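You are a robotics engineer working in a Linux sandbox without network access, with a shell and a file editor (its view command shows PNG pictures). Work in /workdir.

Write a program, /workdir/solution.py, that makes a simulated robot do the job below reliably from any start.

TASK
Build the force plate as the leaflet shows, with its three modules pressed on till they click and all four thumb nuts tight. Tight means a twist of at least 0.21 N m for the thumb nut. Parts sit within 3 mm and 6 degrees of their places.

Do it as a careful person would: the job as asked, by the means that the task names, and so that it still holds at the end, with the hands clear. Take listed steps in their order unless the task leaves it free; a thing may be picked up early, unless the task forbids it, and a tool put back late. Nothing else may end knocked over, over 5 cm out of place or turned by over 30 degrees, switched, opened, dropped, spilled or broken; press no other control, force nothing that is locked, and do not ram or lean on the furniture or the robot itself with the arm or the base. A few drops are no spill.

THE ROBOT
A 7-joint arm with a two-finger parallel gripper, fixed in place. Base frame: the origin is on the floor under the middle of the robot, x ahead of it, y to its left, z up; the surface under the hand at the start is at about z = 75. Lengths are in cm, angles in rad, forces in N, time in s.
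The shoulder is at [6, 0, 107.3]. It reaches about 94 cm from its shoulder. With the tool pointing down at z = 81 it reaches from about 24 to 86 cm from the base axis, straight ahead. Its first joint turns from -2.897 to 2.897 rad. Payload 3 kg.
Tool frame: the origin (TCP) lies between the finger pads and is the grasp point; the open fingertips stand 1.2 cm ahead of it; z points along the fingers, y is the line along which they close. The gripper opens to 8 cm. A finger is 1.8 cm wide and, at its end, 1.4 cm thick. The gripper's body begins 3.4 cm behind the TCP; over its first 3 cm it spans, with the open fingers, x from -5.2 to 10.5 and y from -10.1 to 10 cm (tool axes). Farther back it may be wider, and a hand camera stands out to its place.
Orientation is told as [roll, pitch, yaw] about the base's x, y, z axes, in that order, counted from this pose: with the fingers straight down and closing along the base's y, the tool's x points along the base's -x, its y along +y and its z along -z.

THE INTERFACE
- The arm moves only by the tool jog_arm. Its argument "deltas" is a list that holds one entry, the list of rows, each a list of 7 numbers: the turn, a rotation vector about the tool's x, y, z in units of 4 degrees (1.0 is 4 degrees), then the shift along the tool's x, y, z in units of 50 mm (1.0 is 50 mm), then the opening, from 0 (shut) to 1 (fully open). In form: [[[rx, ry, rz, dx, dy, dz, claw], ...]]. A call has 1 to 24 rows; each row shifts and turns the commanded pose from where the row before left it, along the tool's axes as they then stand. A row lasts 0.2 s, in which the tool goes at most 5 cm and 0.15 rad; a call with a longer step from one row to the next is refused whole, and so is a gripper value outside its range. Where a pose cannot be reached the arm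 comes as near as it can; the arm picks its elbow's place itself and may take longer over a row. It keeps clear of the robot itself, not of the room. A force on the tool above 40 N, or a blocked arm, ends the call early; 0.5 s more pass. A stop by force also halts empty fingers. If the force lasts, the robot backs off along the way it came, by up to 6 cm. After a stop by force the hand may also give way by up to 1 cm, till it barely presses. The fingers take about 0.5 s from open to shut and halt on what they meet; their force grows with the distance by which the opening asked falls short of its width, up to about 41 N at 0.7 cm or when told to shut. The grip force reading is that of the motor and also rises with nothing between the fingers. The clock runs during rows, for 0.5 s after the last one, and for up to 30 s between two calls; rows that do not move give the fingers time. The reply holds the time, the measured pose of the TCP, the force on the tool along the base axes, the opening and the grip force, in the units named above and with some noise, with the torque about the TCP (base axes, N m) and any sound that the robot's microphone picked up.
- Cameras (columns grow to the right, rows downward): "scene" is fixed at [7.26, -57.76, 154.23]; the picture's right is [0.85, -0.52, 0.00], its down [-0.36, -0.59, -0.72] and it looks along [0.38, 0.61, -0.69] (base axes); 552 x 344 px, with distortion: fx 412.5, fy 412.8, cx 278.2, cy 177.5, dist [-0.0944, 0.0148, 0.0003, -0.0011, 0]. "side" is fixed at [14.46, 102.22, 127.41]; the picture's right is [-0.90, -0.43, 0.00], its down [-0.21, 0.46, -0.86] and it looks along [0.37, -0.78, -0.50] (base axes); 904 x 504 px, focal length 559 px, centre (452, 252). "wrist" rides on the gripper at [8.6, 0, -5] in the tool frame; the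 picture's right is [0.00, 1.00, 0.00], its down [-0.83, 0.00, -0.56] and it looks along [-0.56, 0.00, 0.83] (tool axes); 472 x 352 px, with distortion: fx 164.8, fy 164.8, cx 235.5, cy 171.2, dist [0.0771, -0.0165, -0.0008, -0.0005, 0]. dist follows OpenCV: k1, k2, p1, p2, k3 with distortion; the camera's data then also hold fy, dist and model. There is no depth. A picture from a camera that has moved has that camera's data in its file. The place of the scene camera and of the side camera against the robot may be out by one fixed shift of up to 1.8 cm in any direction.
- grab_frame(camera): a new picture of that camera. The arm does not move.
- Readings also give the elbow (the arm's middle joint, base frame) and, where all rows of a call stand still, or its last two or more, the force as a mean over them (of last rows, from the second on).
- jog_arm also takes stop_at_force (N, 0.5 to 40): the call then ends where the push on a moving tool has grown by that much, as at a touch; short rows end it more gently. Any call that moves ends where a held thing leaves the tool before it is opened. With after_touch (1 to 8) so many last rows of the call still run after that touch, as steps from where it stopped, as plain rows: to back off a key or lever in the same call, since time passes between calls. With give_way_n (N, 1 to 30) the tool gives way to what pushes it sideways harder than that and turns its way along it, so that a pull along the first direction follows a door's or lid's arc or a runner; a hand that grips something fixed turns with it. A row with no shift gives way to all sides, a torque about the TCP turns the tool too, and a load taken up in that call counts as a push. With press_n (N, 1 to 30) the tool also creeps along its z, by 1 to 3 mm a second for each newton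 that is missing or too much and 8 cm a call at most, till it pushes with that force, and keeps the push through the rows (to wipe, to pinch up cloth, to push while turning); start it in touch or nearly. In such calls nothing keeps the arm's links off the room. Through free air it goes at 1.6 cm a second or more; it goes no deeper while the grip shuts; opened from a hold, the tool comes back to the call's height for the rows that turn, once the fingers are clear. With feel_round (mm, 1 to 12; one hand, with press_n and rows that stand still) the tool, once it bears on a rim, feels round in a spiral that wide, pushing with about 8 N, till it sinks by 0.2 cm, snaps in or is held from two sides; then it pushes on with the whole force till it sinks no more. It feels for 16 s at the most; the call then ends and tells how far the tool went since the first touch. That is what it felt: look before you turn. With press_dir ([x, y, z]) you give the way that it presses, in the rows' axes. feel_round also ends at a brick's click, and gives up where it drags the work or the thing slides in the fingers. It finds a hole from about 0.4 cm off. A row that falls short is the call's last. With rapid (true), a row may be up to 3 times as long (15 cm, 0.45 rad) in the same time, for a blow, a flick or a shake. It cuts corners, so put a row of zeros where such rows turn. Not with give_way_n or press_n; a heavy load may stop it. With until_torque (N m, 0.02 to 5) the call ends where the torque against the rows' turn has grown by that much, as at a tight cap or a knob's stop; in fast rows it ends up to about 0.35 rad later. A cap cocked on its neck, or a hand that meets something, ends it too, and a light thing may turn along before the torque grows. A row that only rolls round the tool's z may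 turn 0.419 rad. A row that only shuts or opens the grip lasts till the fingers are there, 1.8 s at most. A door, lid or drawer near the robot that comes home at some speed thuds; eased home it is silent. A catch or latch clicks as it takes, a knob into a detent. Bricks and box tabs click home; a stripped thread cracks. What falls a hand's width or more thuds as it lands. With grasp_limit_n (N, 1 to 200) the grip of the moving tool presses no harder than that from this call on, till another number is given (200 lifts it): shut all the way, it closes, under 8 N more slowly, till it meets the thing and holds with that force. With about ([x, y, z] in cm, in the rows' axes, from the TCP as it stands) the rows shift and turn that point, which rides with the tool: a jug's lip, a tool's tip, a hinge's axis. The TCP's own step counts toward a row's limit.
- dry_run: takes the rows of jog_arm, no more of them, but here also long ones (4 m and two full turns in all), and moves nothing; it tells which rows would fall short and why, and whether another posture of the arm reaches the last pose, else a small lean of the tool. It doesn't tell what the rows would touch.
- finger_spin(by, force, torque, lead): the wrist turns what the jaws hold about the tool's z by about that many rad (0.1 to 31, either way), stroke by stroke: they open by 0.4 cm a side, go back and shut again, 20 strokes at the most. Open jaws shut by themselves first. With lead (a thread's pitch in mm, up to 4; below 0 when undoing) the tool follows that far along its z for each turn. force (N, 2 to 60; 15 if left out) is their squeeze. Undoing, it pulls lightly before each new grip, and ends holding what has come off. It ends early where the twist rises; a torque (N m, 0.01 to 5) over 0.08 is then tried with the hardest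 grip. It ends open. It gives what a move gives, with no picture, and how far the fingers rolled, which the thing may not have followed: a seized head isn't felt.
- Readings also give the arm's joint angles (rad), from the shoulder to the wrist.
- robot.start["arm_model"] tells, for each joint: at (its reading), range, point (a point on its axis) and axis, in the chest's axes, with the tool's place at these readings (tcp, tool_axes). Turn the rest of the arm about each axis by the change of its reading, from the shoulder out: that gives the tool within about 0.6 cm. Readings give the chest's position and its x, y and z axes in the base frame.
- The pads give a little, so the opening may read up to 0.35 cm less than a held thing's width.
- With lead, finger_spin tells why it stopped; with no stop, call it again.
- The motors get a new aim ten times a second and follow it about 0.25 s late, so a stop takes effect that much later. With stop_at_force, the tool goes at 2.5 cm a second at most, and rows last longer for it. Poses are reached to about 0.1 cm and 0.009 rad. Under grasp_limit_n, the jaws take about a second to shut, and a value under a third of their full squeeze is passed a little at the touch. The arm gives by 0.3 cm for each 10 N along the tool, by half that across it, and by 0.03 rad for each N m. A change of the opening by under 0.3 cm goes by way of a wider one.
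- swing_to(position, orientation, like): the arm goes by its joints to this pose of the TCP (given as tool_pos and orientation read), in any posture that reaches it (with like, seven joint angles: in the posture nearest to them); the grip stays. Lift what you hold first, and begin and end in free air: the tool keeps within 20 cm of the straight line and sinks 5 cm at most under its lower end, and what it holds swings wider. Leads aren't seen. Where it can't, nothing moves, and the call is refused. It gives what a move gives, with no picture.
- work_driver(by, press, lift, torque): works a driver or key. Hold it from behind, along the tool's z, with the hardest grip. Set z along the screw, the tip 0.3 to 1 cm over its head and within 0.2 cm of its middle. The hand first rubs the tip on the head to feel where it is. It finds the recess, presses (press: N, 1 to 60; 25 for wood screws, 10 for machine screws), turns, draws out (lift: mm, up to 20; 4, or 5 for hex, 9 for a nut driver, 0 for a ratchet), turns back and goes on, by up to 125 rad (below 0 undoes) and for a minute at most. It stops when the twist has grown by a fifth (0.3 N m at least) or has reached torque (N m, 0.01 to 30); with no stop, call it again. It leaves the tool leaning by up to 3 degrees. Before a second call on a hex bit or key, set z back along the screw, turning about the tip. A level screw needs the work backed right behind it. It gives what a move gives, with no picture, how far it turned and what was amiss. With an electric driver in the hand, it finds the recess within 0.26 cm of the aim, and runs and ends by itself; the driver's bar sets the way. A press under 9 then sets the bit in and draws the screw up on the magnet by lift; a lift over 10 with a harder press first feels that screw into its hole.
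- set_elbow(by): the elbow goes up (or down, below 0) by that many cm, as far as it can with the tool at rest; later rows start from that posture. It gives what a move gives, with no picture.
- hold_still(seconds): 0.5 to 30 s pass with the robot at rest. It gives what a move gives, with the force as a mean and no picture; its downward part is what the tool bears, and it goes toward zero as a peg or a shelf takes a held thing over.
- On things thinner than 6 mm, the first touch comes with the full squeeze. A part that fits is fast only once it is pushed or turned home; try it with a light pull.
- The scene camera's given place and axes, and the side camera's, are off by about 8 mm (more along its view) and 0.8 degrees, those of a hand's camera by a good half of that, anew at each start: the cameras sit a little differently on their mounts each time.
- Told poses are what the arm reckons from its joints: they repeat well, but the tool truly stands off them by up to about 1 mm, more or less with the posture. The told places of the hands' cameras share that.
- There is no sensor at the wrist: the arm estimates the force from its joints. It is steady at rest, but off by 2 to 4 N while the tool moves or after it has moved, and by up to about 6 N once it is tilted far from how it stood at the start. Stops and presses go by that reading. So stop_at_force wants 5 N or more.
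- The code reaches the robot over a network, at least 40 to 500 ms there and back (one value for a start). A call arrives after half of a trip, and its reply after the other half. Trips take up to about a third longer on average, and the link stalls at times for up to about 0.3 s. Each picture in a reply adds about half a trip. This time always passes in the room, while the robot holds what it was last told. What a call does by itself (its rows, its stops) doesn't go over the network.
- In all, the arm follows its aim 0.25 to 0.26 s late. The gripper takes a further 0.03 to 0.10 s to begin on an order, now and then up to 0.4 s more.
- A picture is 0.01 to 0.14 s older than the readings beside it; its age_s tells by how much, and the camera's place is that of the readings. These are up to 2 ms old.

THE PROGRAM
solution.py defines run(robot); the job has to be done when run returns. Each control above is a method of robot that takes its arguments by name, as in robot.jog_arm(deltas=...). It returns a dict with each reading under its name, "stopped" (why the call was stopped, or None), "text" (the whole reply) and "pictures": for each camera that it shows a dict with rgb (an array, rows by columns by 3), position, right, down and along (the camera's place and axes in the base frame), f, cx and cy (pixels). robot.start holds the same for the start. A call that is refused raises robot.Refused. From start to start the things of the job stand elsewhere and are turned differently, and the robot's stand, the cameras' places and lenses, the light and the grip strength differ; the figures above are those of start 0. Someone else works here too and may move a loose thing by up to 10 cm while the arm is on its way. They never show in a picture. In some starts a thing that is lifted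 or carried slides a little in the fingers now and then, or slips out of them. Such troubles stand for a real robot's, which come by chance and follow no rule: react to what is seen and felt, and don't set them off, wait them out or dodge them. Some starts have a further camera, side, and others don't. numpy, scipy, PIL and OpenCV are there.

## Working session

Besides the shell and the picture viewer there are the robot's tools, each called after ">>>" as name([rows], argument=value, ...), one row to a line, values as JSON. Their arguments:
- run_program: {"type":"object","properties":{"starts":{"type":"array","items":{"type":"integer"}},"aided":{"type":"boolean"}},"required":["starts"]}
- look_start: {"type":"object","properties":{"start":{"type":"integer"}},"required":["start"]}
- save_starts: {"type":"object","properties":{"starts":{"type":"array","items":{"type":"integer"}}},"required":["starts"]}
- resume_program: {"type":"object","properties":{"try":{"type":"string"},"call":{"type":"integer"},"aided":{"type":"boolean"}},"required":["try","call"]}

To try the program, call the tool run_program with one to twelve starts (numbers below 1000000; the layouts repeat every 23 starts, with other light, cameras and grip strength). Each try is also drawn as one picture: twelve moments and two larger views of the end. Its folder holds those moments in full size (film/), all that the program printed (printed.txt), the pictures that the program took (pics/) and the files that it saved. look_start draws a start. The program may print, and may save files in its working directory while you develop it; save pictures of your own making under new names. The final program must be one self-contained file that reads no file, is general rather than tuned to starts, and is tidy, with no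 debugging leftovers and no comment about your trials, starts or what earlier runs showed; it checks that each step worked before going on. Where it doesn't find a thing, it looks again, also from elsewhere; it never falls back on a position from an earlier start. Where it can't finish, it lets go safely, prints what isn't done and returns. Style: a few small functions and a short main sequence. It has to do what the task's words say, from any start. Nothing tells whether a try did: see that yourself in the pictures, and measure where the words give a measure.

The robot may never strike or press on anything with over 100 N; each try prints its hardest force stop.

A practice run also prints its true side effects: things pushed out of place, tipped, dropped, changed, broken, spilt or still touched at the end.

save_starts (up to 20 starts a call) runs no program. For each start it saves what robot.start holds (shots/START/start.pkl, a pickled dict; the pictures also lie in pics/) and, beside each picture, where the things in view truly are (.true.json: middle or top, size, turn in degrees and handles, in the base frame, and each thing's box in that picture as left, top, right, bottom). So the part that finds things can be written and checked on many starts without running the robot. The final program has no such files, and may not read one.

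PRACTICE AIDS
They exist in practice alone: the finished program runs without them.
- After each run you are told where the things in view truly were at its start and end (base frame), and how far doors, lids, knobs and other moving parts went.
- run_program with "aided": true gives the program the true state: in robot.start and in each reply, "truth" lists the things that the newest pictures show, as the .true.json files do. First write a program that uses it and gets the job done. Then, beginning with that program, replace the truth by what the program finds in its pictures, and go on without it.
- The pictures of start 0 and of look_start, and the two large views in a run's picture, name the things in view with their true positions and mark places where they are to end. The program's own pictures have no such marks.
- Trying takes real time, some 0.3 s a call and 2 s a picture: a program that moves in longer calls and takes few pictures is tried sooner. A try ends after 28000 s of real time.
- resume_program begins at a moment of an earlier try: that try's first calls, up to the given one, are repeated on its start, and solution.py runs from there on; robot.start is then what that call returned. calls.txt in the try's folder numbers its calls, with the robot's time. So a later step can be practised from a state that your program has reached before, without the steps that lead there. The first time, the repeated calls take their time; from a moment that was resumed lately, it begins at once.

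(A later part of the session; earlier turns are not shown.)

```bash
cd /workdir && cat src/p3.py
```

```text
# ---------------------------------------------------------------- the bench

GRID = np.dstack([*np.mgrid[-110:110, -110:110], np.full((220, 220), TABLE)])
LOOKALIKES = {NUT: SENSOR, SENSOR: NUT, RING: RADIO, RADIO: RING}


def cell(points):
    return tuple(np.int32(np.round(np.asarray(points)[..., :2] + 110).clip(0, 219)).T)


class Bench:
    """What is known of the table and the things on it, and the ways to move and look about."""

    def __init__(self, robot):
        self.robot, self.arm = robot, Arm(robot)
        self.correction, self.table_tone = np.eye(4), None
        self.bare = np.zeros(GRID.shape[:2], np.uint8)
        self.top = np.zeros(GRID.shape[:2], np.uint8)
        self.leaflet = np.zeros((0, 3))
        self.base, self.base_lost = None, False
        self.built = []             # the steps that are done
        self.fallen = set()         # the kinds of which a part may lie any way
        self.views, self.hints = [], {}

    def picture(self):
        picture = self.robot.grab_frame(camera="wrist")["pictures"]["wrist"]
        view = View(picture, self.arm.gap, self.correction, self.table_tone)
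        if self.base is not None:
            view.off_base = (abs(apply(inv(self.base), view.ground(..., TABLE + 1))) > BASE.size / 2 + 1.2).any(2)
        return view

    def place_of(self, step):
        return self.base @ HOSTS[step.host] @ step.seat

    def assembly(self):
        if self.base is None:
            return []
        return [(BASE, self.base)] + [(step.kind, self.place_of(step)) for step in self.built]

    def floor(self, point):
        """The height of the table, the base or the deck under this point."""
        return max([TABLE] + [apply(pose, kind.shape[0].corners)[0, 2] for kind, pose in self.assembly()
                              if kind in HOSTS and (abs(apply(inv(pose), point)) < kind.size / 2)[:2].all()])

    def pose_cost(self, tool, opening, solids):
        cost = strain(tool)
        if cost >= BARRED:
            return cost
        boxes = hand_boxes(opening)
        room = min(distances(self.leaflet, tool, boxes).min(initial=9) / 2 - 0.15,
                   distances(solids[solids[:, 2] > tool[2, 3] - 6], tool, boxes).min(initial=9),
                   lows(tool, boxes)[6:].min() - TABLE)
        return BARRED if room < 0.05 else cost + 6 * max(1 - room, 0) ** 3

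    def solids(self):
        return np.vstack([np.zeros((0, 3))] + [surface(kind.shape, pose) for kind, pose in self.assembly()])

    def travel(self, goal, onward=()):
        """Go to the goal by a way that clears what stands tall; False if there is none. A load is carried low."""
        def bodies(tool):
            carried = [(tool @ load.held, load.kind.bounds)] if load else []
            return [(tool, hand_boxes(arm.gap if load else 8))] + carried

        def room(tool):
            return np.array([min(distances(points, *body).min(initial=9) for body in bodies(tool)) for points in tall])

        arm, load, solids = self.arm, self.arm.load, self.solids()
        tall = self.leaflet, solids[solids[:, 2] > SKYLINE]
        needed = (np.minimum(room(arm.tool), room(goal)) - 0.3).clip(None, (2.5, 1.0))
        farthest = max(to_polar(arm.tool)[1], to_polar(goal)[1])
        hang = max(tool[2, 3] - lows(*body).min()
                   for tool in route(arm.tool, goal, CRUISE, farthest) for body in bodies(tool))
        heights = [SKYLINE + 0.6 + hang, SKYLINE + 4 + hang] if load else [max(CRUISE, SKYLINE + 4 + hang)]
        for height, widest in product(heights, [farthest] + [radius for radius in (64, 54, 44) if radius < farthest]):
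            poses = route(arm.tool, goal, height, widest)
            if all((room(pose) > needed).all() for pose in poses) and arm.can_follow(poses + list(onward)):
                if arm.follow(poses, speed=11 if load else 24):
                    raise Setback("the arm was stopped on its way")
                return True
        return False

    def note_bare(self, view):
        """Enter in the map where this view shows the table to be bare."""
        points = GRID.reshape(-1, 3)
        pixels = np.float32(view.pixels(points)).reshape(*self.bare.shape, 2)
        bare, seen = (cv2.remap(cv2.medianBlur(np.uint8(mask), 3), pixels, None, cv2.INTER_NEAREST)
                      for mask in (view.shows("table"), view.open))
        rays = GRID - view.camera[:3, 3]
        seen = (seen > 0) & (norm(rays, axis=2) < -2.2 * rays[..., 2])
        self.bare[seen] = bare[seen]
        _, patches, sizes, _ = cv2.connectedComponentsWithStats(
            cv2.morphologyEx(self.bare, cv2.MORPH_OPEN, np.ones((3, 3))))
        if len(sizes) > 1:
            cells = np.argwhere(patches == 1 + sizes[1:, cv2.CC_STAT_AREA].argmax())
            cv2.fillConvexPoly(self.top, cv2.convexHull(np.int32(cells[:, ::-1])), 1)

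    def look_at(self, point, twist=None, height=22.0, oblique=False):
        """A view of the point from above or from one side, with about this twist; None if out of reach."""
        twist, solids, options = self.arm.twist if twist is None else twist, self.solids(), []
        stances = product((0, 15), (12,)) if oblique else product((30, 15), (1, 7, 14))
        for (lean, back), yaw in product(stances, range(0, 360, 20)):
            tool = turn(z=yaw) @ shift(-back) @ DOWN @ turn(y=lean) @ shift(*-CAMERA[:3, 3])
            tool = shift(point[0], point[1], TABLE + height) @ tool
            detour = abs(to_polar(tool)[3] - twist) * (0.06 if oblique else 0.012)
            options.append((self.pose_cost(tool, 8, solids) + 0.3 * back - 0.03 * lean + detour, tool))
        self.arm.opening = 8.0
        for cost, tool in sorted(options, key=FIRST)[:12]:
            if cost < 20 and self.travel(tool):
                view = self.picture()
                self.note_bare(view)
                return view
        return None

    def sweep(self, radius):
        """Views from high over the near edge of the table, from its one end to the other."""
        start, views = to_polar(self.arm.tool)[0], []
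        for azimuths in (np.arange(start, 140, 22), np.arange(start - 22, -140, -22)):
            for azimuth in azimuths:
                if not self.travel(from_polar(azimuth, radius, TABLE + 27)):
                    break
                views.append(self.picture())
                self.note_bare(views[-1])
                self.table_tone = views[0].table_tone
                ahead = [from_polar(azimuth, reach, TABLE)[:3, 3] for reach in range(30, 90)]
                if self.top[cell(ahead)].sum() < 10:
                    break
        return views

    def survey(self):
        """Find the base and the leaflet, and learn how the camera sits."""
        for radius in (42, 50):
            views = self.sweep(radius)
            score, base = max((found for view in views for found in spot(view, BASE)),
                              key=FIRST, default=(0, None))
            if score > 0.6:
                break
        else:
            raise Setback("the base was not found")
        self.base = base
        self.place_leaflet(views)
        close = []
        for twist, side, lean in ((-80, 4, 0), (0, -4, 15), (90, 4, 0), (175, -4, 15)):
            yaw = to_polar(base)[0] + twist
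            tool = shift(*base[:2, 3], CRUISE + 1) @ turn(z=yaw) @ shift(lean / 5 - 3, side) @ DOWN @ turn(y=lean)
            if self.pose_cost(tool, 8, self.solids()) < 5 and self.travel(tool):
                close.append(self.picture())
        showing = [view for view in close + views if overlap(view, BASE, base) > 0.6]
        self.correction, self.base = calibrate(showing, right_way_round(showing, base))
        for view in views + close:
            view.correct(self.correction)
        self.place_leaflet(views)

    def place_leaflet(self, views):
        score, pose = find_leaflet(views, self.base[:3, 3])
        if score > 5000:
            sheet = apply(pose, list(product(np.linspace(0, 32, 17), np.linspace(-21, 21, 22), [0])))
            sides = sheet.reshape(17, 22, 3)[:, [0, -1]].reshape(-1, 3)
            stand = [sides - share * (sides - TABLE) * (0, 0, 1) for share in np.linspace(0, 1, 8)]
            self.leaflet = np.vstack([sheet] + stand)

    def scan(self, offset):
        """Look the whole table over from above."""
        self.views, self.hints = [], {}
        for radius, way in ((38, 1), (58, -1), (78, 1)):
            pitch = np.degrees(22 / radius)
            for azimuth in np.arange(offset * pitch - 140, 140, pitch)[::way]:
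                point = from_polar(azimuth, radius, TABLE)[:3, 3]
                if self.top[cell(point)] and not self.under_leaflet(point):
                    self.views.append(self.look_at(point, height=25))
        self.views = [view for view in self.views if view]

    def under_leaflet(self, point):
        return norm((self.leaflet - point)[:, :2], axis=1).min(initial=9) < 1.1

    def is_loose(self, kind, pose):
        """Whether a part seen at this pose can be one that is still to be built in."""
        middle = apply(pose, kind.middle)
        taken = [apply(place, other.middle) for other, place in self.assembly()
                 if other in (kind, LOOKALIKES.get(kind))]
        if kind is PEG:
            taken += list(surface(BASE.shape[1:4], self.base))
        near = any(norm((point - middle) * (1, 1, 0.5)) < 1.5 for point in taken)
        return self.top[cell(middle)] and not self.under_leaflet(middle) and not near

    def places_to_look(self, kind):
        """Where the last scan showed something like this kind, likeliest first."""
        if kind not in self.hints:
            found = [item for view in self.views for item in self.identify(view, kind, 32)]
            self.hints[kind] = []
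            for score, pose in sorted(found, key=FIRST, reverse=True):
                point = apply(pose, kind.middle)
                if score > 0.15 and all(norm(point - other) > 3 for other in self.hints[kind]):
                    self.hints[kind].append(point)
            del self.hints[kind][7:]
        return self.hints[kind]

    def identify(self, view, kind, radius):
        """(score, pose) of the loose parts of this kind within a radius of the camera, best first."""
        found = [item for item in recognise(view, kind, radius, self.floor, kind in self.fallen)
                 if self.is_loose(kind, item[1])]
        if found and (other := LOOKALIKES.get(kind)):
            for rival, place in recognise(view, other, radius, self.floor, False):
                point = apply(place, other.middle)
                found = [(score / 2 if score < rival and norm(apply(pose, kind.middle) - point) < 2.5 else score, pose)
                         for score, pose in found]
        return sorted(found, key=FIRST, reverse=True)

    def examine(self, kind, point):
        """Look for a part round this point: (view from straight above it, pose), or None."""
        def promise(score, pose):
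            middle = apply(pose, kind.middle)
            return score - 0.01 * norm((middle - point)[:2]) + 0.4 * (self.floor(middle) > TABLE)

        twist = None
        for _ in range(3):
            view = self.look_at(point, twist)
            found = [item for item in self.identify(view, kind, 18) if item[0] > 0.2] if view else []
            if not found:
                return None
            score, pose = max(found, key=lambda item: promise(*item))
            aim, point = point, apply(pose, kind.middle)
            if norm((point - aim)[:2]) > 3:
                continue
            if kind in self.fallen:
                views = [self.look_at(point, side, 17, oblique=True) for side in np.linspace(*TWISTS, 4)]
                score, pose = study([view, *filter(None, views)], kind, pose, self.floor(point))
                return (view, pose) if score > 0.3 else None
            if score > 0.45:
                return view, pose
            twist = self.arm.other_twist
        return None

    def find(self, kind):
        """Try the likely places, then look the table over anew, at last for a part that lies any way."""
        for offset in (None, 0.0, 0.5, 0.25):
            if offset:
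                self.fallen.add(kind)
            if offset is not None:
                self.scan(offset)
            hints = self.places_to_look(kind)
            while hints:
                if found := self.examine(kind, hints.pop(0)):
                    return found
        raise Missing(f"no {kind.name} was found")

    def clutter(self, view, kind, pose):
        """Points on the tops of whatever stands round a part, with heights guessed from the colours."""
        height = np.zeros(view.open.shape, np.float32)
        for colour, tall in HEIGHTS.items():
            height[view.shows(colour)] = tall
        height = cv2.medianBlur(height * ~grown(view.cover(kind.shape, pose), 3), 5)
        points = view.ground(height > 0, TABLE + height[height > 0])
        middle = apply(pose, kind.middle)
        near = (norm(points - middle, axis=1) < 18) & (points[:, 2] > self.floor(middle) + 0.4)
        points = points[near & (self.top[cell(points)] > 0)]
        return points[np.unique(np.round(points / 0.5), axis=0, return_index=True)[1]]

    def locate(self, view, host, in_front=()):
        """The pose of the base or the deck in a close view. The base is loose and may have crept."""
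        others = [item for item in self.assembly()[1:] if item[0] is not host] + list(in_front)
        support, pose = refit([view], host, self.base @ HOSTS[host], (1, 1, 0.05, 0.1, 0.1, 4), others)
        if support < 0.45:
            self.base_lost = True
            raise Setback(f"the {host.name} is not where it was")
        base = pose @ inv(HOSTS[host])
        self.base = shift(*base[:2, 3], TABLE) @ turn(z=heading(base[:, 0]))
        return pose

    def find_base(self):
        """Catch up with a base that has been moved."""
        def cover(base):
            return sum(overlap(view, kind, base @ HOSTS[kind]) for kind, _ in self.assembly() if kind in HOSTS)

        self.base_lost = False
        if view := self.look_at(self.base[:3, 3], self.arm.other_twist, height=30):
            self.base = climb(cover, self.base, BASE)[1]
            self.locate(view, BASE)

    def free_spot(self):
        """The middle of the widest bare patch of table within easy reach, and the clutter round it."""
        room = cv2.distanceTransform(self.bare & self.top, cv2.DIST_L2, 3)
        room -= 0.5 * (abs(norm((GRID - SHOULDER)[..., :2], axis=2) - 58) - 10).clip(0)
        point = GRID.reshape(-1, 3)[room.argmax()]
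        taken = cv2.morphologyEx(self.top & ~self.bare, cv2.MORPH_OPEN, np.ones((2, 2)))
        return point, GRID[(taken > 0) & (norm(GRID - point, axis=2) < 18)] + (0, 0, 3)


# ---------------------------------------------------------------- building

def landings(bench, grasp, goal, solids):
    """(cost, pose) for each way in which the hand can bring the held part to its goal, best first."""
    if norm(swing(grasp.held[:3, 2], (0, 0, -1))) > grasp.kind.aslant:
        return []
    options = []
    for spin in grasp.kind.spins:
        tool = goal @ spin @ inv(grasp.held)
        unwound = 0.02 * abs(to_polar(tool)[3] - TWISTS[1]) if grasp.kind.thread else 0
        options.append((bench.pose_cost(tool, grasp.width + 0.8, solids) + unwound, goal @ spin))
    return sorted((item for item in options if item[0] < BARRED), key=FIRST)


def resting_poses(bench, grasp, free_spot, solids):
    """(cost, pose) for setting the held part down to take it anew: nearer upright, else head to the robot."""
    kind, (point, clutter), options = grasp.kind, free_spot, []
    for lean in LEANS:
        hand = DOWN @ turn(y=lean)
        part = hand @ grasp.held
        topple = norm(kind.settling(part))
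        if topple > (2 if kind.slender and abs(part[2, 2]) > 0.5 else 12):
            continue
        lowest = min(kind.lowest(part), tip_height(hand, grasp.width) - 0.25)
        centred = shift(*-apply(part, kind.middle)[:2], -lowest) @ hand
        for yaw in range(0, 360, 30):
            tool = shift(*point) @ turn(z=yaw) @ centred
            pose = tool @ grasp.held
            if abs(pose[2, 2]) > 0.5 or pose[:2, 2] @ unit((SHOULDER - point)[:2]) > 0.5:
                cost = bench.pose_cost(tool, grasp.opening, solids) + 0.3 * crowding(clutter, tool, grasp.opening)
                options.append((cost + DETOUR + 0.3 * topple + (0 if kind.slender else 25 * (1 - pose[2, 2])), pose))
    return sorted((item for item in options if item[0] < BARRED), key=FIRST)


def plan(bench, kind, view, pose, goal):
    """(grasp, whether it leads straight to the goal) to try, best first."""
    clutter, solids, free_spot = bench.clutter(view, kind, pose), bench.solids(), bench.free_spot()
    options, best, known = [], BARRED, {}
    for grasp in grasps(kind, pose, bench.floor(apply(pose, kind.middle))):
        if grasp.cost > best + 3:
            break
        grasp.cost += bench.pose_cost(grasp.tool, grasp.opening, solids)
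        if grasp.cost >= min(best + 3, BARRED):
            continue
        grasp.cost += crowding(clutter, grasp.tool, grasp.opening)
        if grasp.cost > best + 3:
            continue
        key = grasp.width, *np.round(grasp.held[:3, 2:] * (50, 4)).ravel()
        if key not in known:
            seats = landings(bench, grasp, goal, solids)
            detour = kind is not DECK and DETOUR < min([best - grasp.cost + 3, *map(FIRST, seats)])
            known[key] = (True, seats), (False, resting_poses(bench, grasp, free_spot, solids) if detour else [])
        for direct, targets in known[key]:
            if targets:
                options.append((grasp.cost + targets[0][0], grasp, direct))
                best = min(best, options[-1][0])
    return [option[1:] for option in sorted(options, key=FIRST)]
```

```bash
cd /workdir && cat src/p4.py
```

```text
def approach(bench, kind, view, pose, goal):
    """Bring the open hand over a part and look again: (grasp, whether it leads straight to the goal)."""
    for _ in range(2):
        for grasp, direct in plan(bench, kind, view, pose, goal)[:30]:
            bench.arm.opening = grasp.opening
            if bench.travel(shift(z=4.5) @ grasp.tool, [grasp.tool]):
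                break
        else:
            raise Setback("it is out of reach")
        close = bench.picture()
        former, pose = pose, (refit if kind is DECK else fit)([view, close], kind, pose, kind.play)[1]
        if overlap(close, kind, pose) < 0.5 and fit([close], kind, pose, [0.03] * 6, reaches=(2,))[0] < 0.45:
            raise Moved("it is no longer where it was")
        if norm(swing(former[:3, 2], pose[:3, 2])) < 4:
            break
    grasp.tool[:3, 3] = apply(pose @ inv(former), grasp.tool[:3, 3])
    return grasp, direct


def take(arm, grasp):
    short = arm.lower(grasp.tool, 10)
    if short > 0.5:
        raise Setback("something is in the way of the fingers")
    arm.set_opening(0)
    if not -0.4 < arm.gap - grasp.width < 0.8:
        arm.release()
        raise Setback("the fingers did not get a good hold")
    grasp.held = shift(*-short * arm.tool[2, :3]) @ grasp.held
    arm.load = grasp
    arm.rise(5, speed=6)


def in_hand(view, grasp):
    """The pose of the held part in the tool's frame. It may have slid or turned between the pads."""
    def fitted(held, play, reaches):
        return fit([view], kind, view.tool @ held, play, view.tool, reaches=reaches)

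    kind = grasp.kind
    support, pose = fitted(grasp.held, (1, 1, 1, 5, 5, 3) if kind is DECK else (0.2, 0.03, 0.005, 0.5, 2, 0.5),
                           (8, 5, 3, 2) if kind is DECK else (4, 3, 2))
    slides = [shift(x, 0, z) @ turn(y=pitch) @ grasp.held
              for x, z, pitch in product((-0.4, 0, 0.4), (-0.3, 0.1, 0.5), (-10, 0, 10))]
    best, slid = max((fitted(held, (0.5, 0.03, 0.5, 0.5, 15, 0.5), (5, 3, 2)) for held in slides), key=FIRST)
    if max(best, support) < 0.3:
        raise Setback("it does not sit well in the fingers")
    return inv(view.tool) @ (slid if best > support + 0.1 else pose)


def carry(bench, targets, height):
    """Bring the held part to this height above the first of the targets in reach, and tell which that is."""
    for _, target in targets:
        goal = target @ inv(bench.arm.load.held)
        if bench.travel(shift(z=height) @ goal, [goal]):
            return target
    raise Setback("its place is out of reach")


def set_down(bench):
    """Set the held part down on a free spot, so that it can be taken in a better way."""
    arm, grasp = bench.arm, bench.arm.load
    target = carry(bench, resting_poses(bench, grasp, bench.free_spot(), bench.solids()), 3)
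    arm.lower(target @ inv(grasp.held), 7, speed=1.5)
    arm.release()


def put_back(bench):
    """Set down what is held, where it came from, and bring the hand up."""
    arm = bench.arm
    if grasp := arm.load:
        bench.travel(shift(z=4.5) @ grasp.tool)
        arm.lower(shift(z=grasp.tool[2, 3] - arm.aim[2, 3]) @ arm.aim, 8)
        arm.release()
    arm.rise(max(CRUISE - arm.aim[2, 3], 0))


def line_up(bench, host, seat):
    """Hold the part just above its seat, going by pictures of both; the tool's pose when it is home."""
    arm, grasp = bench.arm, bench.arm.load
    for height in (0.7, 0.35):
        view = bench.picture()
        grasp.held = in_hand(view, grasp)
        goal = bench.locate(view, host, [(grasp.kind, view.tool @ grasp.held)]) @ seat @ inv(grasp.held)
        arm.follow([shift(z=grasp.kind.entry + height) @ goal], speed=5)
    return goal


def work_in(arm, kind, goal):
    """Lower the held part, feeling for its seat where it catches; how far it stays short of the goal."""
    short = arm.lower(goal, 7, speed=1.5)
    if short > 0.15:
        short = arm.press(9) - goal[2, 3]
    if short > (0.15 if kind.thread else 0.4 if kind.clicks else 0.25):
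        short = arm.press(10, feel_round=4) - goal[2, 3]
    if kind is DECK and short < 1:
        rocking = np.sin(np.outer(np.linspace(0, 2 * np.pi, 25), (2, 3, 0, 0, 0, 4))) * (0.15, 0.15, 0, 0, 0, 0.8)
        short = arm.press(8, np.diff(rocking, axis=0)) - goal[2, 3]
    if kind.clicks and short < kind.entry - 0.25:
        short = arm.press(20) - goal[2, 3]
    return short


def start_thread(bench):
    """Give the held nut its first part of a turn, so that it stays on its stud."""
    arm, solids = bench.arm, bench.solids()
    nut = shift(*(arm.aim @ arm.load.held)[:3, 3])
    poses = [nut @ shift(z=THREAD_PITCH * angle / 360) @ turn(z=angle) @ inv(nut) @ arm.aim
             for angle in range(-8, -190, -8)]
    arm.follow([arm.aim, *takewhile(lambda tool: bench.pose_cost(tool, 3.8, solids) < BARRED, poses)])


def put_in(bench, step):
    """Set the held part on its seat and let go of it."""
    arm, kind = bench.arm, step.kind
    targets = landings(bench, arm.load, bench.place_of(step) @ shift(z=kind.thread), bench.solids())
    seat = inv(bench.base @ HOSTS[step.host]) @ carry(bench, targets, kind.entry + 2.5)
    arm.sounds = ""
    for _ in range(3):
        short = work_in(arm, kind, line_up(bench, step.host, seat))
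        if short < 0.25:
            if kind.thread:
                start_thread(bench)
            return arm.release()
        arm.rise(max(kind.entry + 1.5 - short, 1))
    raise Setback("it would not go in")


def standing_proud(bench, step):
    """How far above its seat the part is seen to sit."""
    kind, slack = step.kind, 0.03 if step.kind.round else 0.3
    for again in (False, True):
        pose = bench.place_of(step)
        if view := bench.look_at(pose[:3, 3], bench.arm.other_twist, 19, oblique=True) if again else bench.picture():
            pose = bench.locate(view, step.host, [(kind, pose)]) @ step.seat
            support, found = max((fit([view], kind, pose @ shift(z=z), (slack, slack, 0.5, 0.7, 0.7, 3),
                                      others=bench.assembly(), reaches=(4, 3, 2)) for z in (0, 0.4, 0.8)), key=FIRST)
            x, y, z = step_between(pose, found)[:3]
            if support > 0.45 and np.hypot(x, y) < 0.3:
                return z
    raise Setback("it is not seen in its place")


def click(bench, step):
    """Press a module home with the shut fingers."""
    arm, solids = bench.arm, bench.solids()
    top = bench.place_of(step) @ shift(z=step.kind.size[2] + 1.2)
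    tool = min((top @ turn(z=yaw) @ DOWN for yaw in range(0, 360, 15)), key=lambda pose: bench.pose_cost(pose, 0, solids))
    arm.opening = 0
    if bench.travel(shift(z=2) @ tool, [tool]):
        arm.lower(tool, 7)
        arm.press(28)
        arm.rise(5)
    arm.set_opening(8)


def tighten(bench, step):
    """Screw a nut down, stroke by stroke, till it resists three times running."""
    def over(twist, height=1.9):
        return from_polar(azimuth, radius, z + height, twist)

    arm, solids = bench.arm, bench.solids()
    azimuth, radius, z = to_polar(bench.place_of(step))[:3]
    twists = np.arange(TWISTS[0], TWISTS[1] + 1, 15)
    free = twists[[bench.pose_cost(over(twist), 3.8, solids) < BARRED for twist in twists]]
    stroke = max(np.split(free, np.flatnonzero(np.diff(free) > 15) + 1), key=len)
    arm.opening = 3.8
    if len(stroke) < 3 or not bench.travel(over(stroke[-1], 5)) or arm.lower(over(stroke[-1]), 10) > 0.4:
        raise Setback("the hand cannot get round it")
    turns_left, stops = step.kind.thread / THREAD_PITCH, 0
    while turns_left > -1.5 and stops < 3:
        if arm.twist < stroke[0] + 90:
            arm.twist_to(stroke[-1])
        start = arm.twist
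        arm.follow([over(start)], speed=6)
        arm.set_opening(0)
        if abs(arm.gap - step.kind.grips[0][3]) > 0.3:
            arm.release()
            raise Setback("it has left its stud")
        stopped = arm.twist_to(stroke[0], THREAD_PITCH, 16, until_torque=TIGHT + 0.05)
        turns_left -= max(start - arm.twist, 20) / 360
        stops = stops * (start - arm.twist < 75) + 1 if stopped and turns_left < 2 else 0
        arm.set_opening(3.8)
    arm.rise(4)


def make_fast(bench, step):
    """Check that a part has been put in, and click or screw it home."""
    height = standing_proud(bench, step)
    if step.kind.thread or step.kind.clicks and "snap" not in bench.arm.sounds:
        (tighten if step.kind.thread else click)(bench, step)
        height = standing_proud(bench, step)
    if height > 0.25 and not (step.kind.clicks and "snap" in bench.arm.sounds):
        raise Setback("it stands proud of its seat")


def is_on_seat(kind, pose, goal):
    x, y, z = (inv(goal) @ pose)[:3, 3]
    return pose[2, 2] > 0.99 and np.hypot(x, y) < 0.3 and z < 0.2 + kind.thread + 0.3 * kind.clicks


def mount(bench, step):
    """Do one step of the leaflet, beginning anew whenever something goes wrong."""
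    arm, kind = bench.arm, step.kind
    for attempt in range(14):
        try:
            if attempt:
                bench.places_to_look(kind).insert(0, arm.tool[:3, 3])
                if arm.load:
                    bench.hints[kind].insert(1, arm.load.tool[:3, 3])
                put_back(bench)
            if bench.base_lost:
                bench.find_base()
            view, pose = bench.find(kind)
            if not is_on_seat(kind, pose, bench.place_of(step)):
                grasp, direct = approach(bench, kind, view, pose, bench.place_of(step))
                take(arm, grasp)
                if not direct:
                    set_down(bench)
                    continue
                put_in(bench, step)
            return make_fast(bench, step)
        except Setback as trouble:
            print(f"{kind.name}: {trouble}; trying again")
            if not isinstance(trouble, Moved):
                bench.fallen.add(kind)
    raise Setback(f"the {kind.name} could not be put in place")


def run(robot):
    bench = Bench(robot)
    try:
        bench.survey()
        for step in STEPS:
            mount(bench, step)
            bench.built.append(step)
        print("The force plate is built.")
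    except (Setback, Missing, robot.Refused) as trouble:
        print(f"Stopped: {trouble}. Not done:", ", ".join(step.kind.name for step in STEPS[len(bench.built):]))
    with suppress(Setback):
        put_back(bench)
```

```bash
cd /workdir && cat dev/trace.py dev/build.sh dev/ed.py dev/lg.py dev/s.sh dev/c.sh dev/v.sh; ls dev runs; cat dev/t22.py
```

```text
import builtins, pickle, time, traceback
_out = open('out.txt', 'w', buffering=1); _pk = open('log.pkl', 'wb'); _N = [0, 0]; _T0 = time.time(); _tag = ['']
def log(*a): builtins.print(*a, file=_out)
def print(*a): builtins.print(*a); log('PRINT', *a)
def P(T): return '%s %s' % (T[:3, 3].round(2).tolist(), Rotation.from_matrix(T[:3, :3]).as_euler('xyz', degrees=True).round(1).tolist())
_STD = {'stopped','text','time_s','tool_pos','orientation','contact_force','torque','finger_gap','grip_force','joint angles','elbow',"joints allow a turn about the tool's z of",'chest position','chest axes','pictures','truth'}
class Spy:
    def __init__(s, r):
        s.r = r; s.start = r.start; s.Refused = r.Refused; s.truth = None
        if 'tool_pos' not in s.start: s.start = r.hold_still(seconds=.5)
        s.last = s.start
    def __getattr__(s, name):
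        def call(**kw):
            t = time.time(); L = getattr(s.r, name)(**kw); d = kw.pop('deltas', [[]])[0]; _N[0] += 1; t = '(%.1fs)' % (time.time() - t); kw.pop('press_dir', 0)
            if name == 'grab_frame':
                p = dict(L['pictures']['wrist']); p['png'] = cv2.imencode('.png', p.pop('rgb'))[1]; s.truth = L.get('truth')
                pickle.dump(('pic', s.last['finger_gap'], p, s.truth, _tag[0]), _pk); _pk.flush(); log(' #%d PIC' % _N[0], _N[1], t); _N[1] += 1
            elif name == 'dry_run':
                log(' #%d dry' % _N[0], str(L.get('would fall short', ''))[:150], t)
            else:
                s.last = L
                log(' #%d' % _N[0], len(d), kw or '', L['time_s'], L['tool_pos'], L['orientation'], 'F', L['contact_force'], 'T', L['torque'], 'g', L['finger_gap'], L['grip_force'], 'q', np.round(L['joint angles'], 1).tolist()[2:],
                    (L['stopped'] or '').split('; the comm')[0].replace('the force on the tool changed by as much as was asked', 'FORCE'), {k: v for k, v in L.items() if k not in _STD and not k.startswith(('stop', 'mean'))} or '', t)
            return L
        return call
def keep(*a): pickle.dump(a, _pk); _pk.flush()
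def wrap(owner, name, after=None, before=None):
    f = owner[name] if isinstance(owner, dict) else getattr(owner, name)
    def g(*a, **k):
        if before: before(*a, **k)
        r = f(*a, **k)
        if after: after(r, *a, **k)
        return r
    owner.__setitem__(name, g) if isinstance(owner, dict) else setattr(owner, name, g)
G = globals()
wrap(Bench, 'survey', lambda r, b: (log('SURVEY', P(b.base), step_between(np.eye(4), b.correction).round(2), b.table_tone), keep('survey', b.correction, b.table_tone, b.base, b.leaflet)))
wrap(G, 'find_leaflet', lambda r, *a: log('LEAFLET', r[0], P(r[1])))
wrap(Bench, 'scan', lambda r, b, o: keep('scan', b.top, b.bare), lambda b, o: (log('SCAN', o), _tag.__setitem__(0, 'scan')))
wrap(Bench, 'examine', lambda r, b, k, p: log('FOUND', k.name, r and P(r[1])), lambda b, k, p: (log('EXAMINE', k.name, np.round(p, 1), 'real %.0f' % (time.time() - _T0)), _tag.__setitem__(0, k.name)))
wrap(Bench, 'identify', lambda r, b, v, k, rad: rad < 30 and log('  ident', [(round(float(s), 2), apply(T, k.middle).round(1).tolist()) for s, T in r[:3]]))
wrap(G, 'plan', lambda r, b, k, v, T, g: (keep('plan', _N[1] - 1, k.name, T, b.bare, b.top), [log('PLAN', k.name, len(r), 'cost %.1f' % q.cost, to_polar(q.tool).round(1).tolist(), 'open', round(q.opening, 1), '' if st else 'STAGE') for q, st in r[:1]] or log('PLAN NONE', k.name)))

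def S(a, b): return step_between(a, b).round(2).tolist()
_fits = []
wrap(G, 'fit', lambda r, *a, **k: _fits.append(round(float(r[0]), 2)))
_clear = lambda *a, **k: _fits.clear()
wrap(G, 'in_hand', lambda r, v, g: (log('HELD', g.kind.name, 'sup', _fits[0], max(_fits), 'move', (r - g.held)[:3, 3].round(2).tolist(), S(inv(r), inv(g.held))[3:]), keep('held', _N[1] - 1, g.kind.name, g.held, r)), _clear)
_b0 = [0]
wrap(Bench, 'locate', lambda r, b, v, h, *a: (log('HOST', h.name, _fits, S(_b0[0] @ HOSTS[h], r)), keep('host', _N[1] - 1, h.name, r, len(b.built))), lambda b, *a: (_clear(), _b0.__setitem__(0, b.base)))
wrap(G, 'standing_proud', lambda r, b, s: (log('PROUD', s.kind.name, round(r, 2), _fits[2:]), keep('proud', _N[1] - 1, len(b.built), b.base)))
wrap(G, 'study', lambda r, V, k, g, f: (log('STUDY', k.name, len(V), 'score %.2f' % r[0], P(r[1]), 'low %.2f' % (k.lowest(r[1]) - f)), keep('study', _N[1] - len(V), len(V), k.name, g, f, r)))
wrap(G, 'work_in', lambda r, a, k, g: log('WORKED', k.name, '%.2f' % r, S(g, a.tool)))
wrap(Arm, 'lower', lambda r, *a, **k: log('  short %.2f' % r))
for _n in ('mount', 'approach', 'put_in', 'set_down', 'put_back', 'click', 'tighten', 'start_thread'):
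    wrap(G, _n, None, lambda b, *a, _n=_n: (log(_n.upper(), len(b.built), getattr(a[0], 'kind', a[0]).name if a else '', 't', b.arm.reading['time_s'], 'real %.0f' % (time.time() - _T0), 'call', _N[0]),
         _n == 'mount' and keep('state', _N[0], len(b.built), b.base, {k.name: list(v) for k, v in b.hints.items()})))
_run = run
def run(robot):
    try: _run(Spy(robot))
    except Exception: print(traceback.format_exc()[-900:])
    log('END real %.0f' % (time.time() - _T0))
cd /workdir; cat src/p1.py src/p2.py src/p3.py > solution.py; [ -f src/p4.py ] && cat src/p4.py >> solution.py; cp solution.py dev/sol.py
for p in "$@"; do cat dev/$p.py >> solution.py; done; python -c "import solution" && wc -l dev/sol.py; rm -rf __pycache__
class Ed:
    def __init__(s,p): s.p='/workdir/src/%s.py'%p if '/' not in p else p;s.s=open(s.p).read()
    def __enter__(s): return s
    def __exit__(s,*a):
        if a[0] is None: open(s.p,'w').write(s.s)
    def __call__(s,a,b):
        assert s.s.count(a)==1,(s.s.count(a),a)
        s.s=s.s.replace(a,b)
    def span(s,a,b,new):
        assert s.s.count(a)==1,(s.s.count(a),a)
        i=s.s.index(a);j=s.s.index(b,i+1) if b else len(s.s);s.s=s.s[:i]+new+s.s[j:]
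import pickle,glob,sys,re,time
from sol import *
from vis0 import sheet
KINDS={k.name:k for k,_,_ in STEPS}
PAL={'table':(90,90,90),'steel':(0,255,255),'white':(255,255,255),'grey':(130,130,200),'blue':(0,0,255),'green':(0,200,0),'wood':(200,170,110),'brown':(110,40,20),'yellow':(255,255,0),'orange':(255,120,0),'black':(255,0,255)}
class Log:
    def __init__(s,run):
        s.run=run;s.rec=[];f=open(f'/workdir/runs/{run}/log.pkl','rb')
        while True:
            try:s.rec.append(pickle.load(f))
            except Exception:break
        s.pics=[r for r in s.rec if r[0]=='pic'];sv=s.of('survey');_,s.corr,s.tone,s.base,s.leaflet=sv[0] if sv else (0,np.eye(4),None,0,0)
    def of(s,k): return [r for r in s.rec if r[0]==k]
    def view(s,i):
        _,gap,p,tr,tag=s.pics[i];v=View(dict(p,rgb=cv2.imdecode(p['png'],1)),gap,s.corr,s.tone)
        if s.tone is not None: v.off_base=(abs(apply(inv(s.base),v.ground(...,TABLE+1)))>BASE.size/2+1.2).any(2)
        return v
    def bench(s):
        b=Bench.__new__(Bench);b.base=s.base;b.built=[];b.leaflet=s.leaflet;b.fallen=set();b.bare,b.top=s.of('plan')[-1][4:6];return b
def runs(n): return sorted((p.split('/')[-1] for p in glob.glob(f'/workdir/runs/{n}_start*')),key=lambda r:int(r.split('start')[1]))
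def crop(v,items,size=150,pad=10,text='',mask=None,others=(),dots=True):
    uv=np.vstack([v.pixels(apply(T,p.corners)) for k,T in items[:1] for p in k.shape]).clip(0,v.size);c=(uv.min(0)+uv.max(0))/2;h=np.ptp(uv,axis=0).max()/2+pad;sc=size/2/h
    M=np.array([[-sc,0,size/2+sc*c[0]],[0,-sc,size/2+sc*c[1]]]);src=255*(v.rgb/255)**.75 if mask is None else np.dstack([np.float32(mask)*255]*3)
    im=np.uint8(cv2.warpAffine(src,M,(size,size),flags=cv2.INTER_CUBIC).clip(0,255))
    for k,T in items if dots else ():
        e=find_edges(v,k.shape,T,others,2);ok=(abs(misses(v,T,e))<1)&(e[3]>0)
        for u,o in zip(v.pixels(apply(T,e[0]))@M[:,:2].T+M[:,2],ok): cv2.circle(im,tuple(int(a) for a in u.round()),0 if size<200 else 1,(0,255,0) if o else (255,0,255),-1)
    cv2.putText(im,text,(1,10),0,.38,(255,0,0));return im
# usage: s.sh run [from-pattern] [nlines] : event summary
grep -nE "^(MOUNT|PRINT|STUDY|PLAN|WORKED|PROUD|SCAN|SET_DOWN|FOUND|EXAMINE|CLICK|END)|ident|limit|left the|blocked" /workdir/runs/$1/out.txt | awk "/${2:-.}/{f=1} f" | head -${3:-400} | sed -E "s/, /,/g; s/ real [0-9]+//; s/ +/ /g; s/ T \[.*\] / /" | cut -c1-150
# usage: c.sh run firstline lastline : compact log
sed -n "$2,$3p" /workdir/runs/$1/out.txt | grep -v " dry  (" | sed -E "s/'(stop_at_force|press_n|until_torque|feel_round)': /\1=/g; s/stop_at_force/stop/; s/ q \[[^]]*\]//; s/ T \[[^]]*\]//; s/, /,/g; s/\] \[[^]]*\] F/] F/; s/\([0-9.]+s\)//; s/the tool went since the first touch/went/; s/it sank and bears again,or is held from two sides/SANK/; s/stopped in row/@/; s/ #[0-9]+ PIC /P/; s/ [0-9]+\.[0-9] \[/ [/; s/'stops so far[^}]*//; s/ +/ /g" | cut -c1-170
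# usage: v.sh run from-pattern to-pattern : compact call log
awk "/$2/{f=1} f&&/$3/&&n>0{exit} f{print;n++}" /workdir/runs/$1/out.txt | grep -v " dry  (" | sed -E "s/'(stop_at_force|press_n|until_torque|feel_round)': /\1=/g; s/stop_at_force/stop/; s/ q \[[^]]*\]//; s/, /,/g; s/\] \[[^]]*\] F/] F/; s/\([0-9.]+s\)//; s/the tool went since the first touch/went/" | grep -v " PIC "
dev:
build.sh
c.sh
cal.pkl
cal11.pkl
col1.py
col2.py
crop.py
ed.py
findonly.py
geo1.py
geo2.py
ik.py
leaf1.py
lg.py
lib0.py
lib1.py
mont.py
names.py
ortho.py
probe.py
s.sh
short.py
show.py
sol.py
src016
t1.py
t10.py
t11.py
t12.py
t13.py
t14.py
t15.py
t16.py
t17.py
t18.py
t19.py
t2.py
t20.py
t21.py
t22.py
t3.py
t4.py
t5.py
t6.py
t7.py
t8.py
t9.py
trace.py
util.py
v.sh
vis0.py

runs:
003_start0
004_start0
004_start23
004_start46
005_start0
006_start0
007_start0
008_start0
009_start0
010_start0
011_start1
011_start12
011_start16
011_start17
011_start18
011_start2
011_start3
011_start4
011_start5
011_start6
011_start7
011_start8
012_start6
013_start24
013_start25
013_start26
013_start27
013_start28
013_start30
013_start32
013_start33
013_start34
013_start35
013_start39
013_start40
014_start23
014_start26
014_start35
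015_start23
016_start1
016_start26
016_start28
016_start29
016_start30
016_start31
016_start32
016_start35
016_start37
016_start39
016_start40
016_start46
017_start13
017_start15
017_start41
018_start13
018_start15
018_start41
from lg import *
ims=[]
L=Log('018_start13');H=[r for r in L.of('held')][-2:]
for r in H:
    v=L.view(r[1]);ims.append(crop(v,[(RING,v.tool@r[4]),(BASE,[h for h in L.of('host') if h[1]==r[1]][0][3])],size=395,pad=60,text=str(r[1])))
v=L.view(H[-1][1]+1);T=shift(56.5,34.9,76.2)
ims+=[crop(v,[(RING,T)],size=395,pad=30,dots=False),crop(v,[(RING,T)],size=395,pad=30,mask=v.label('steel')/3)]
L=Log('018_start15')
for r in L.of('study')[0:3:2]:
    for i in range(r[1],r[1]+r[2]):
        v=L.view(i);ims+=[crop(v,[(RING,r[6][1])],size=155,pad=20,text=str(i)),crop(v,[(RING,r[6][1])],size=155,pad=20,mask=v.label('steel')/3,text='%.2f'%overlap(v,RING,r[6][1]))]
L=Log('018_start41')
for r in [r for r in L.of('held') if r[2]=='deck plate'][:2]:
    v=L.view(r[1]);ims.append(crop(v,[(BASE,[h for h in L.of('host') if h[1]==r[1]][0][3])],size=520,pad=0,others=[(DECK,v.tool@r[4])]))
sheet(ims)
```

View /workdir/start0/pics/000_scene.png

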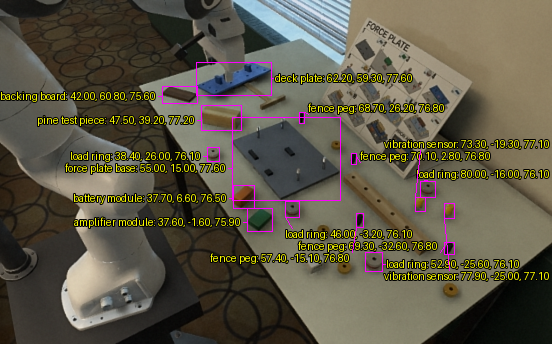

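```bash
cd /workdir; bash dev/s.sh 018_start13 | tail -40; cat dev/short.py
```

```text
475:EXAMINE load ring [34. 78.3 76.1]
479: ident [(0.14,[34.9,78.8,76.7])]
480:FOUND load ring None
481:EXAMINE load ring [73.3 -8.3 76.7]
486: ident [(0.3,[65.4,0.4,76.7]),(0.15,[73.4,-8.7,76.7])]
490: ident [(0.23,[64.7,1.0,76.7]),(0.08,[73.5,-8.7,76.7])]
504:STUDY load ring 5 score 0.11 [63.49,0.83,74.29] [0.0,32.7,5.6] low -1.62
505:FOUND load ring None
506:EXAMINE load ring [42.5 48.2 77.3]
510: ident [(0.09,[45.2,51.0,77.9]),(0.07,[56.4,35.1,77.9]),(0.07,[48.7,42.4,77.9])]
511:FOUND load ring None
512:SCAN 0.25
549:EXAMINE load ring [56.6 34.9 77.3]
553: ident [(0.52,[38.3,38.0,77.3]),(0.2,[58.0,36.5,77.9]),(0.08,[56.7,34.5,77.9])]
557: ident [(0.08,[29.4,24.2,76.7]),(0.07,[56.3,38.2,77.9])]
558:FOUND load ring None
559:EXAMINE load ring [64.4 1.8 76.7]
563: ident [(0.13,[64.9,0.9,76.7]),(0.1,[73.4,-8.9,76.7])]
564:FOUND load ring None
565:EXAMINE load ring [13.5 39.2 76.7]
569: ident [(0.1,[30.2,41.6,76.7])]
570:FOUND load ring None
571:EXAMINE load ring [37.3 47.4 77.3]
575: ident [(0.28,[37.3,37.1,77.3]),(0.07,[48.9,31.6,77.9]),(0.03,[48.0,33.2,77.9])]
579: ident [(0.22,[29.2,23.1,76.1]),(0.01,[54.6,37.7,77.9])]
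583: ident [(0.03,[42.8,25.8,76.7])]
584:FOUND load ring None
585:EXAMINE load ring [73.6 -8.5 76.7]
589: ident [(0.11,[73.7,-8.7,76.7])]
590:FOUND load ring None
591:EXAMINE load ring [ 9. 63. 76.7]
596: ident [(0.15,[4.2,48.2,76.7])]
597:FOUND load ring None
598:EXAMINE load ring [43.9 48.2 77.3]
602: ident [(0.33,[57.0,37.0,77.3]),(0.24,[44.9,51.9,77.3]),(0.03,[47.8,42.0,77.9])]
606: ident [(0.32,[45.4,52.4,77.9]),(0.01,[43.1,34.7,77.3])]
619:STUDY load ring 5 score 0.18 [44.43,51.81,75.39] [-35.3,90.0,0.0] low -2.50
620:FOUND load ring None
621:PRINT Stopped: no load ring was found. Not done: load ring,deck plate,thumb nut,thumb nut,thumb nut,thumb nut,vibration sensor,vibration sensor,fe
624:END

del STEPS[7:]
```

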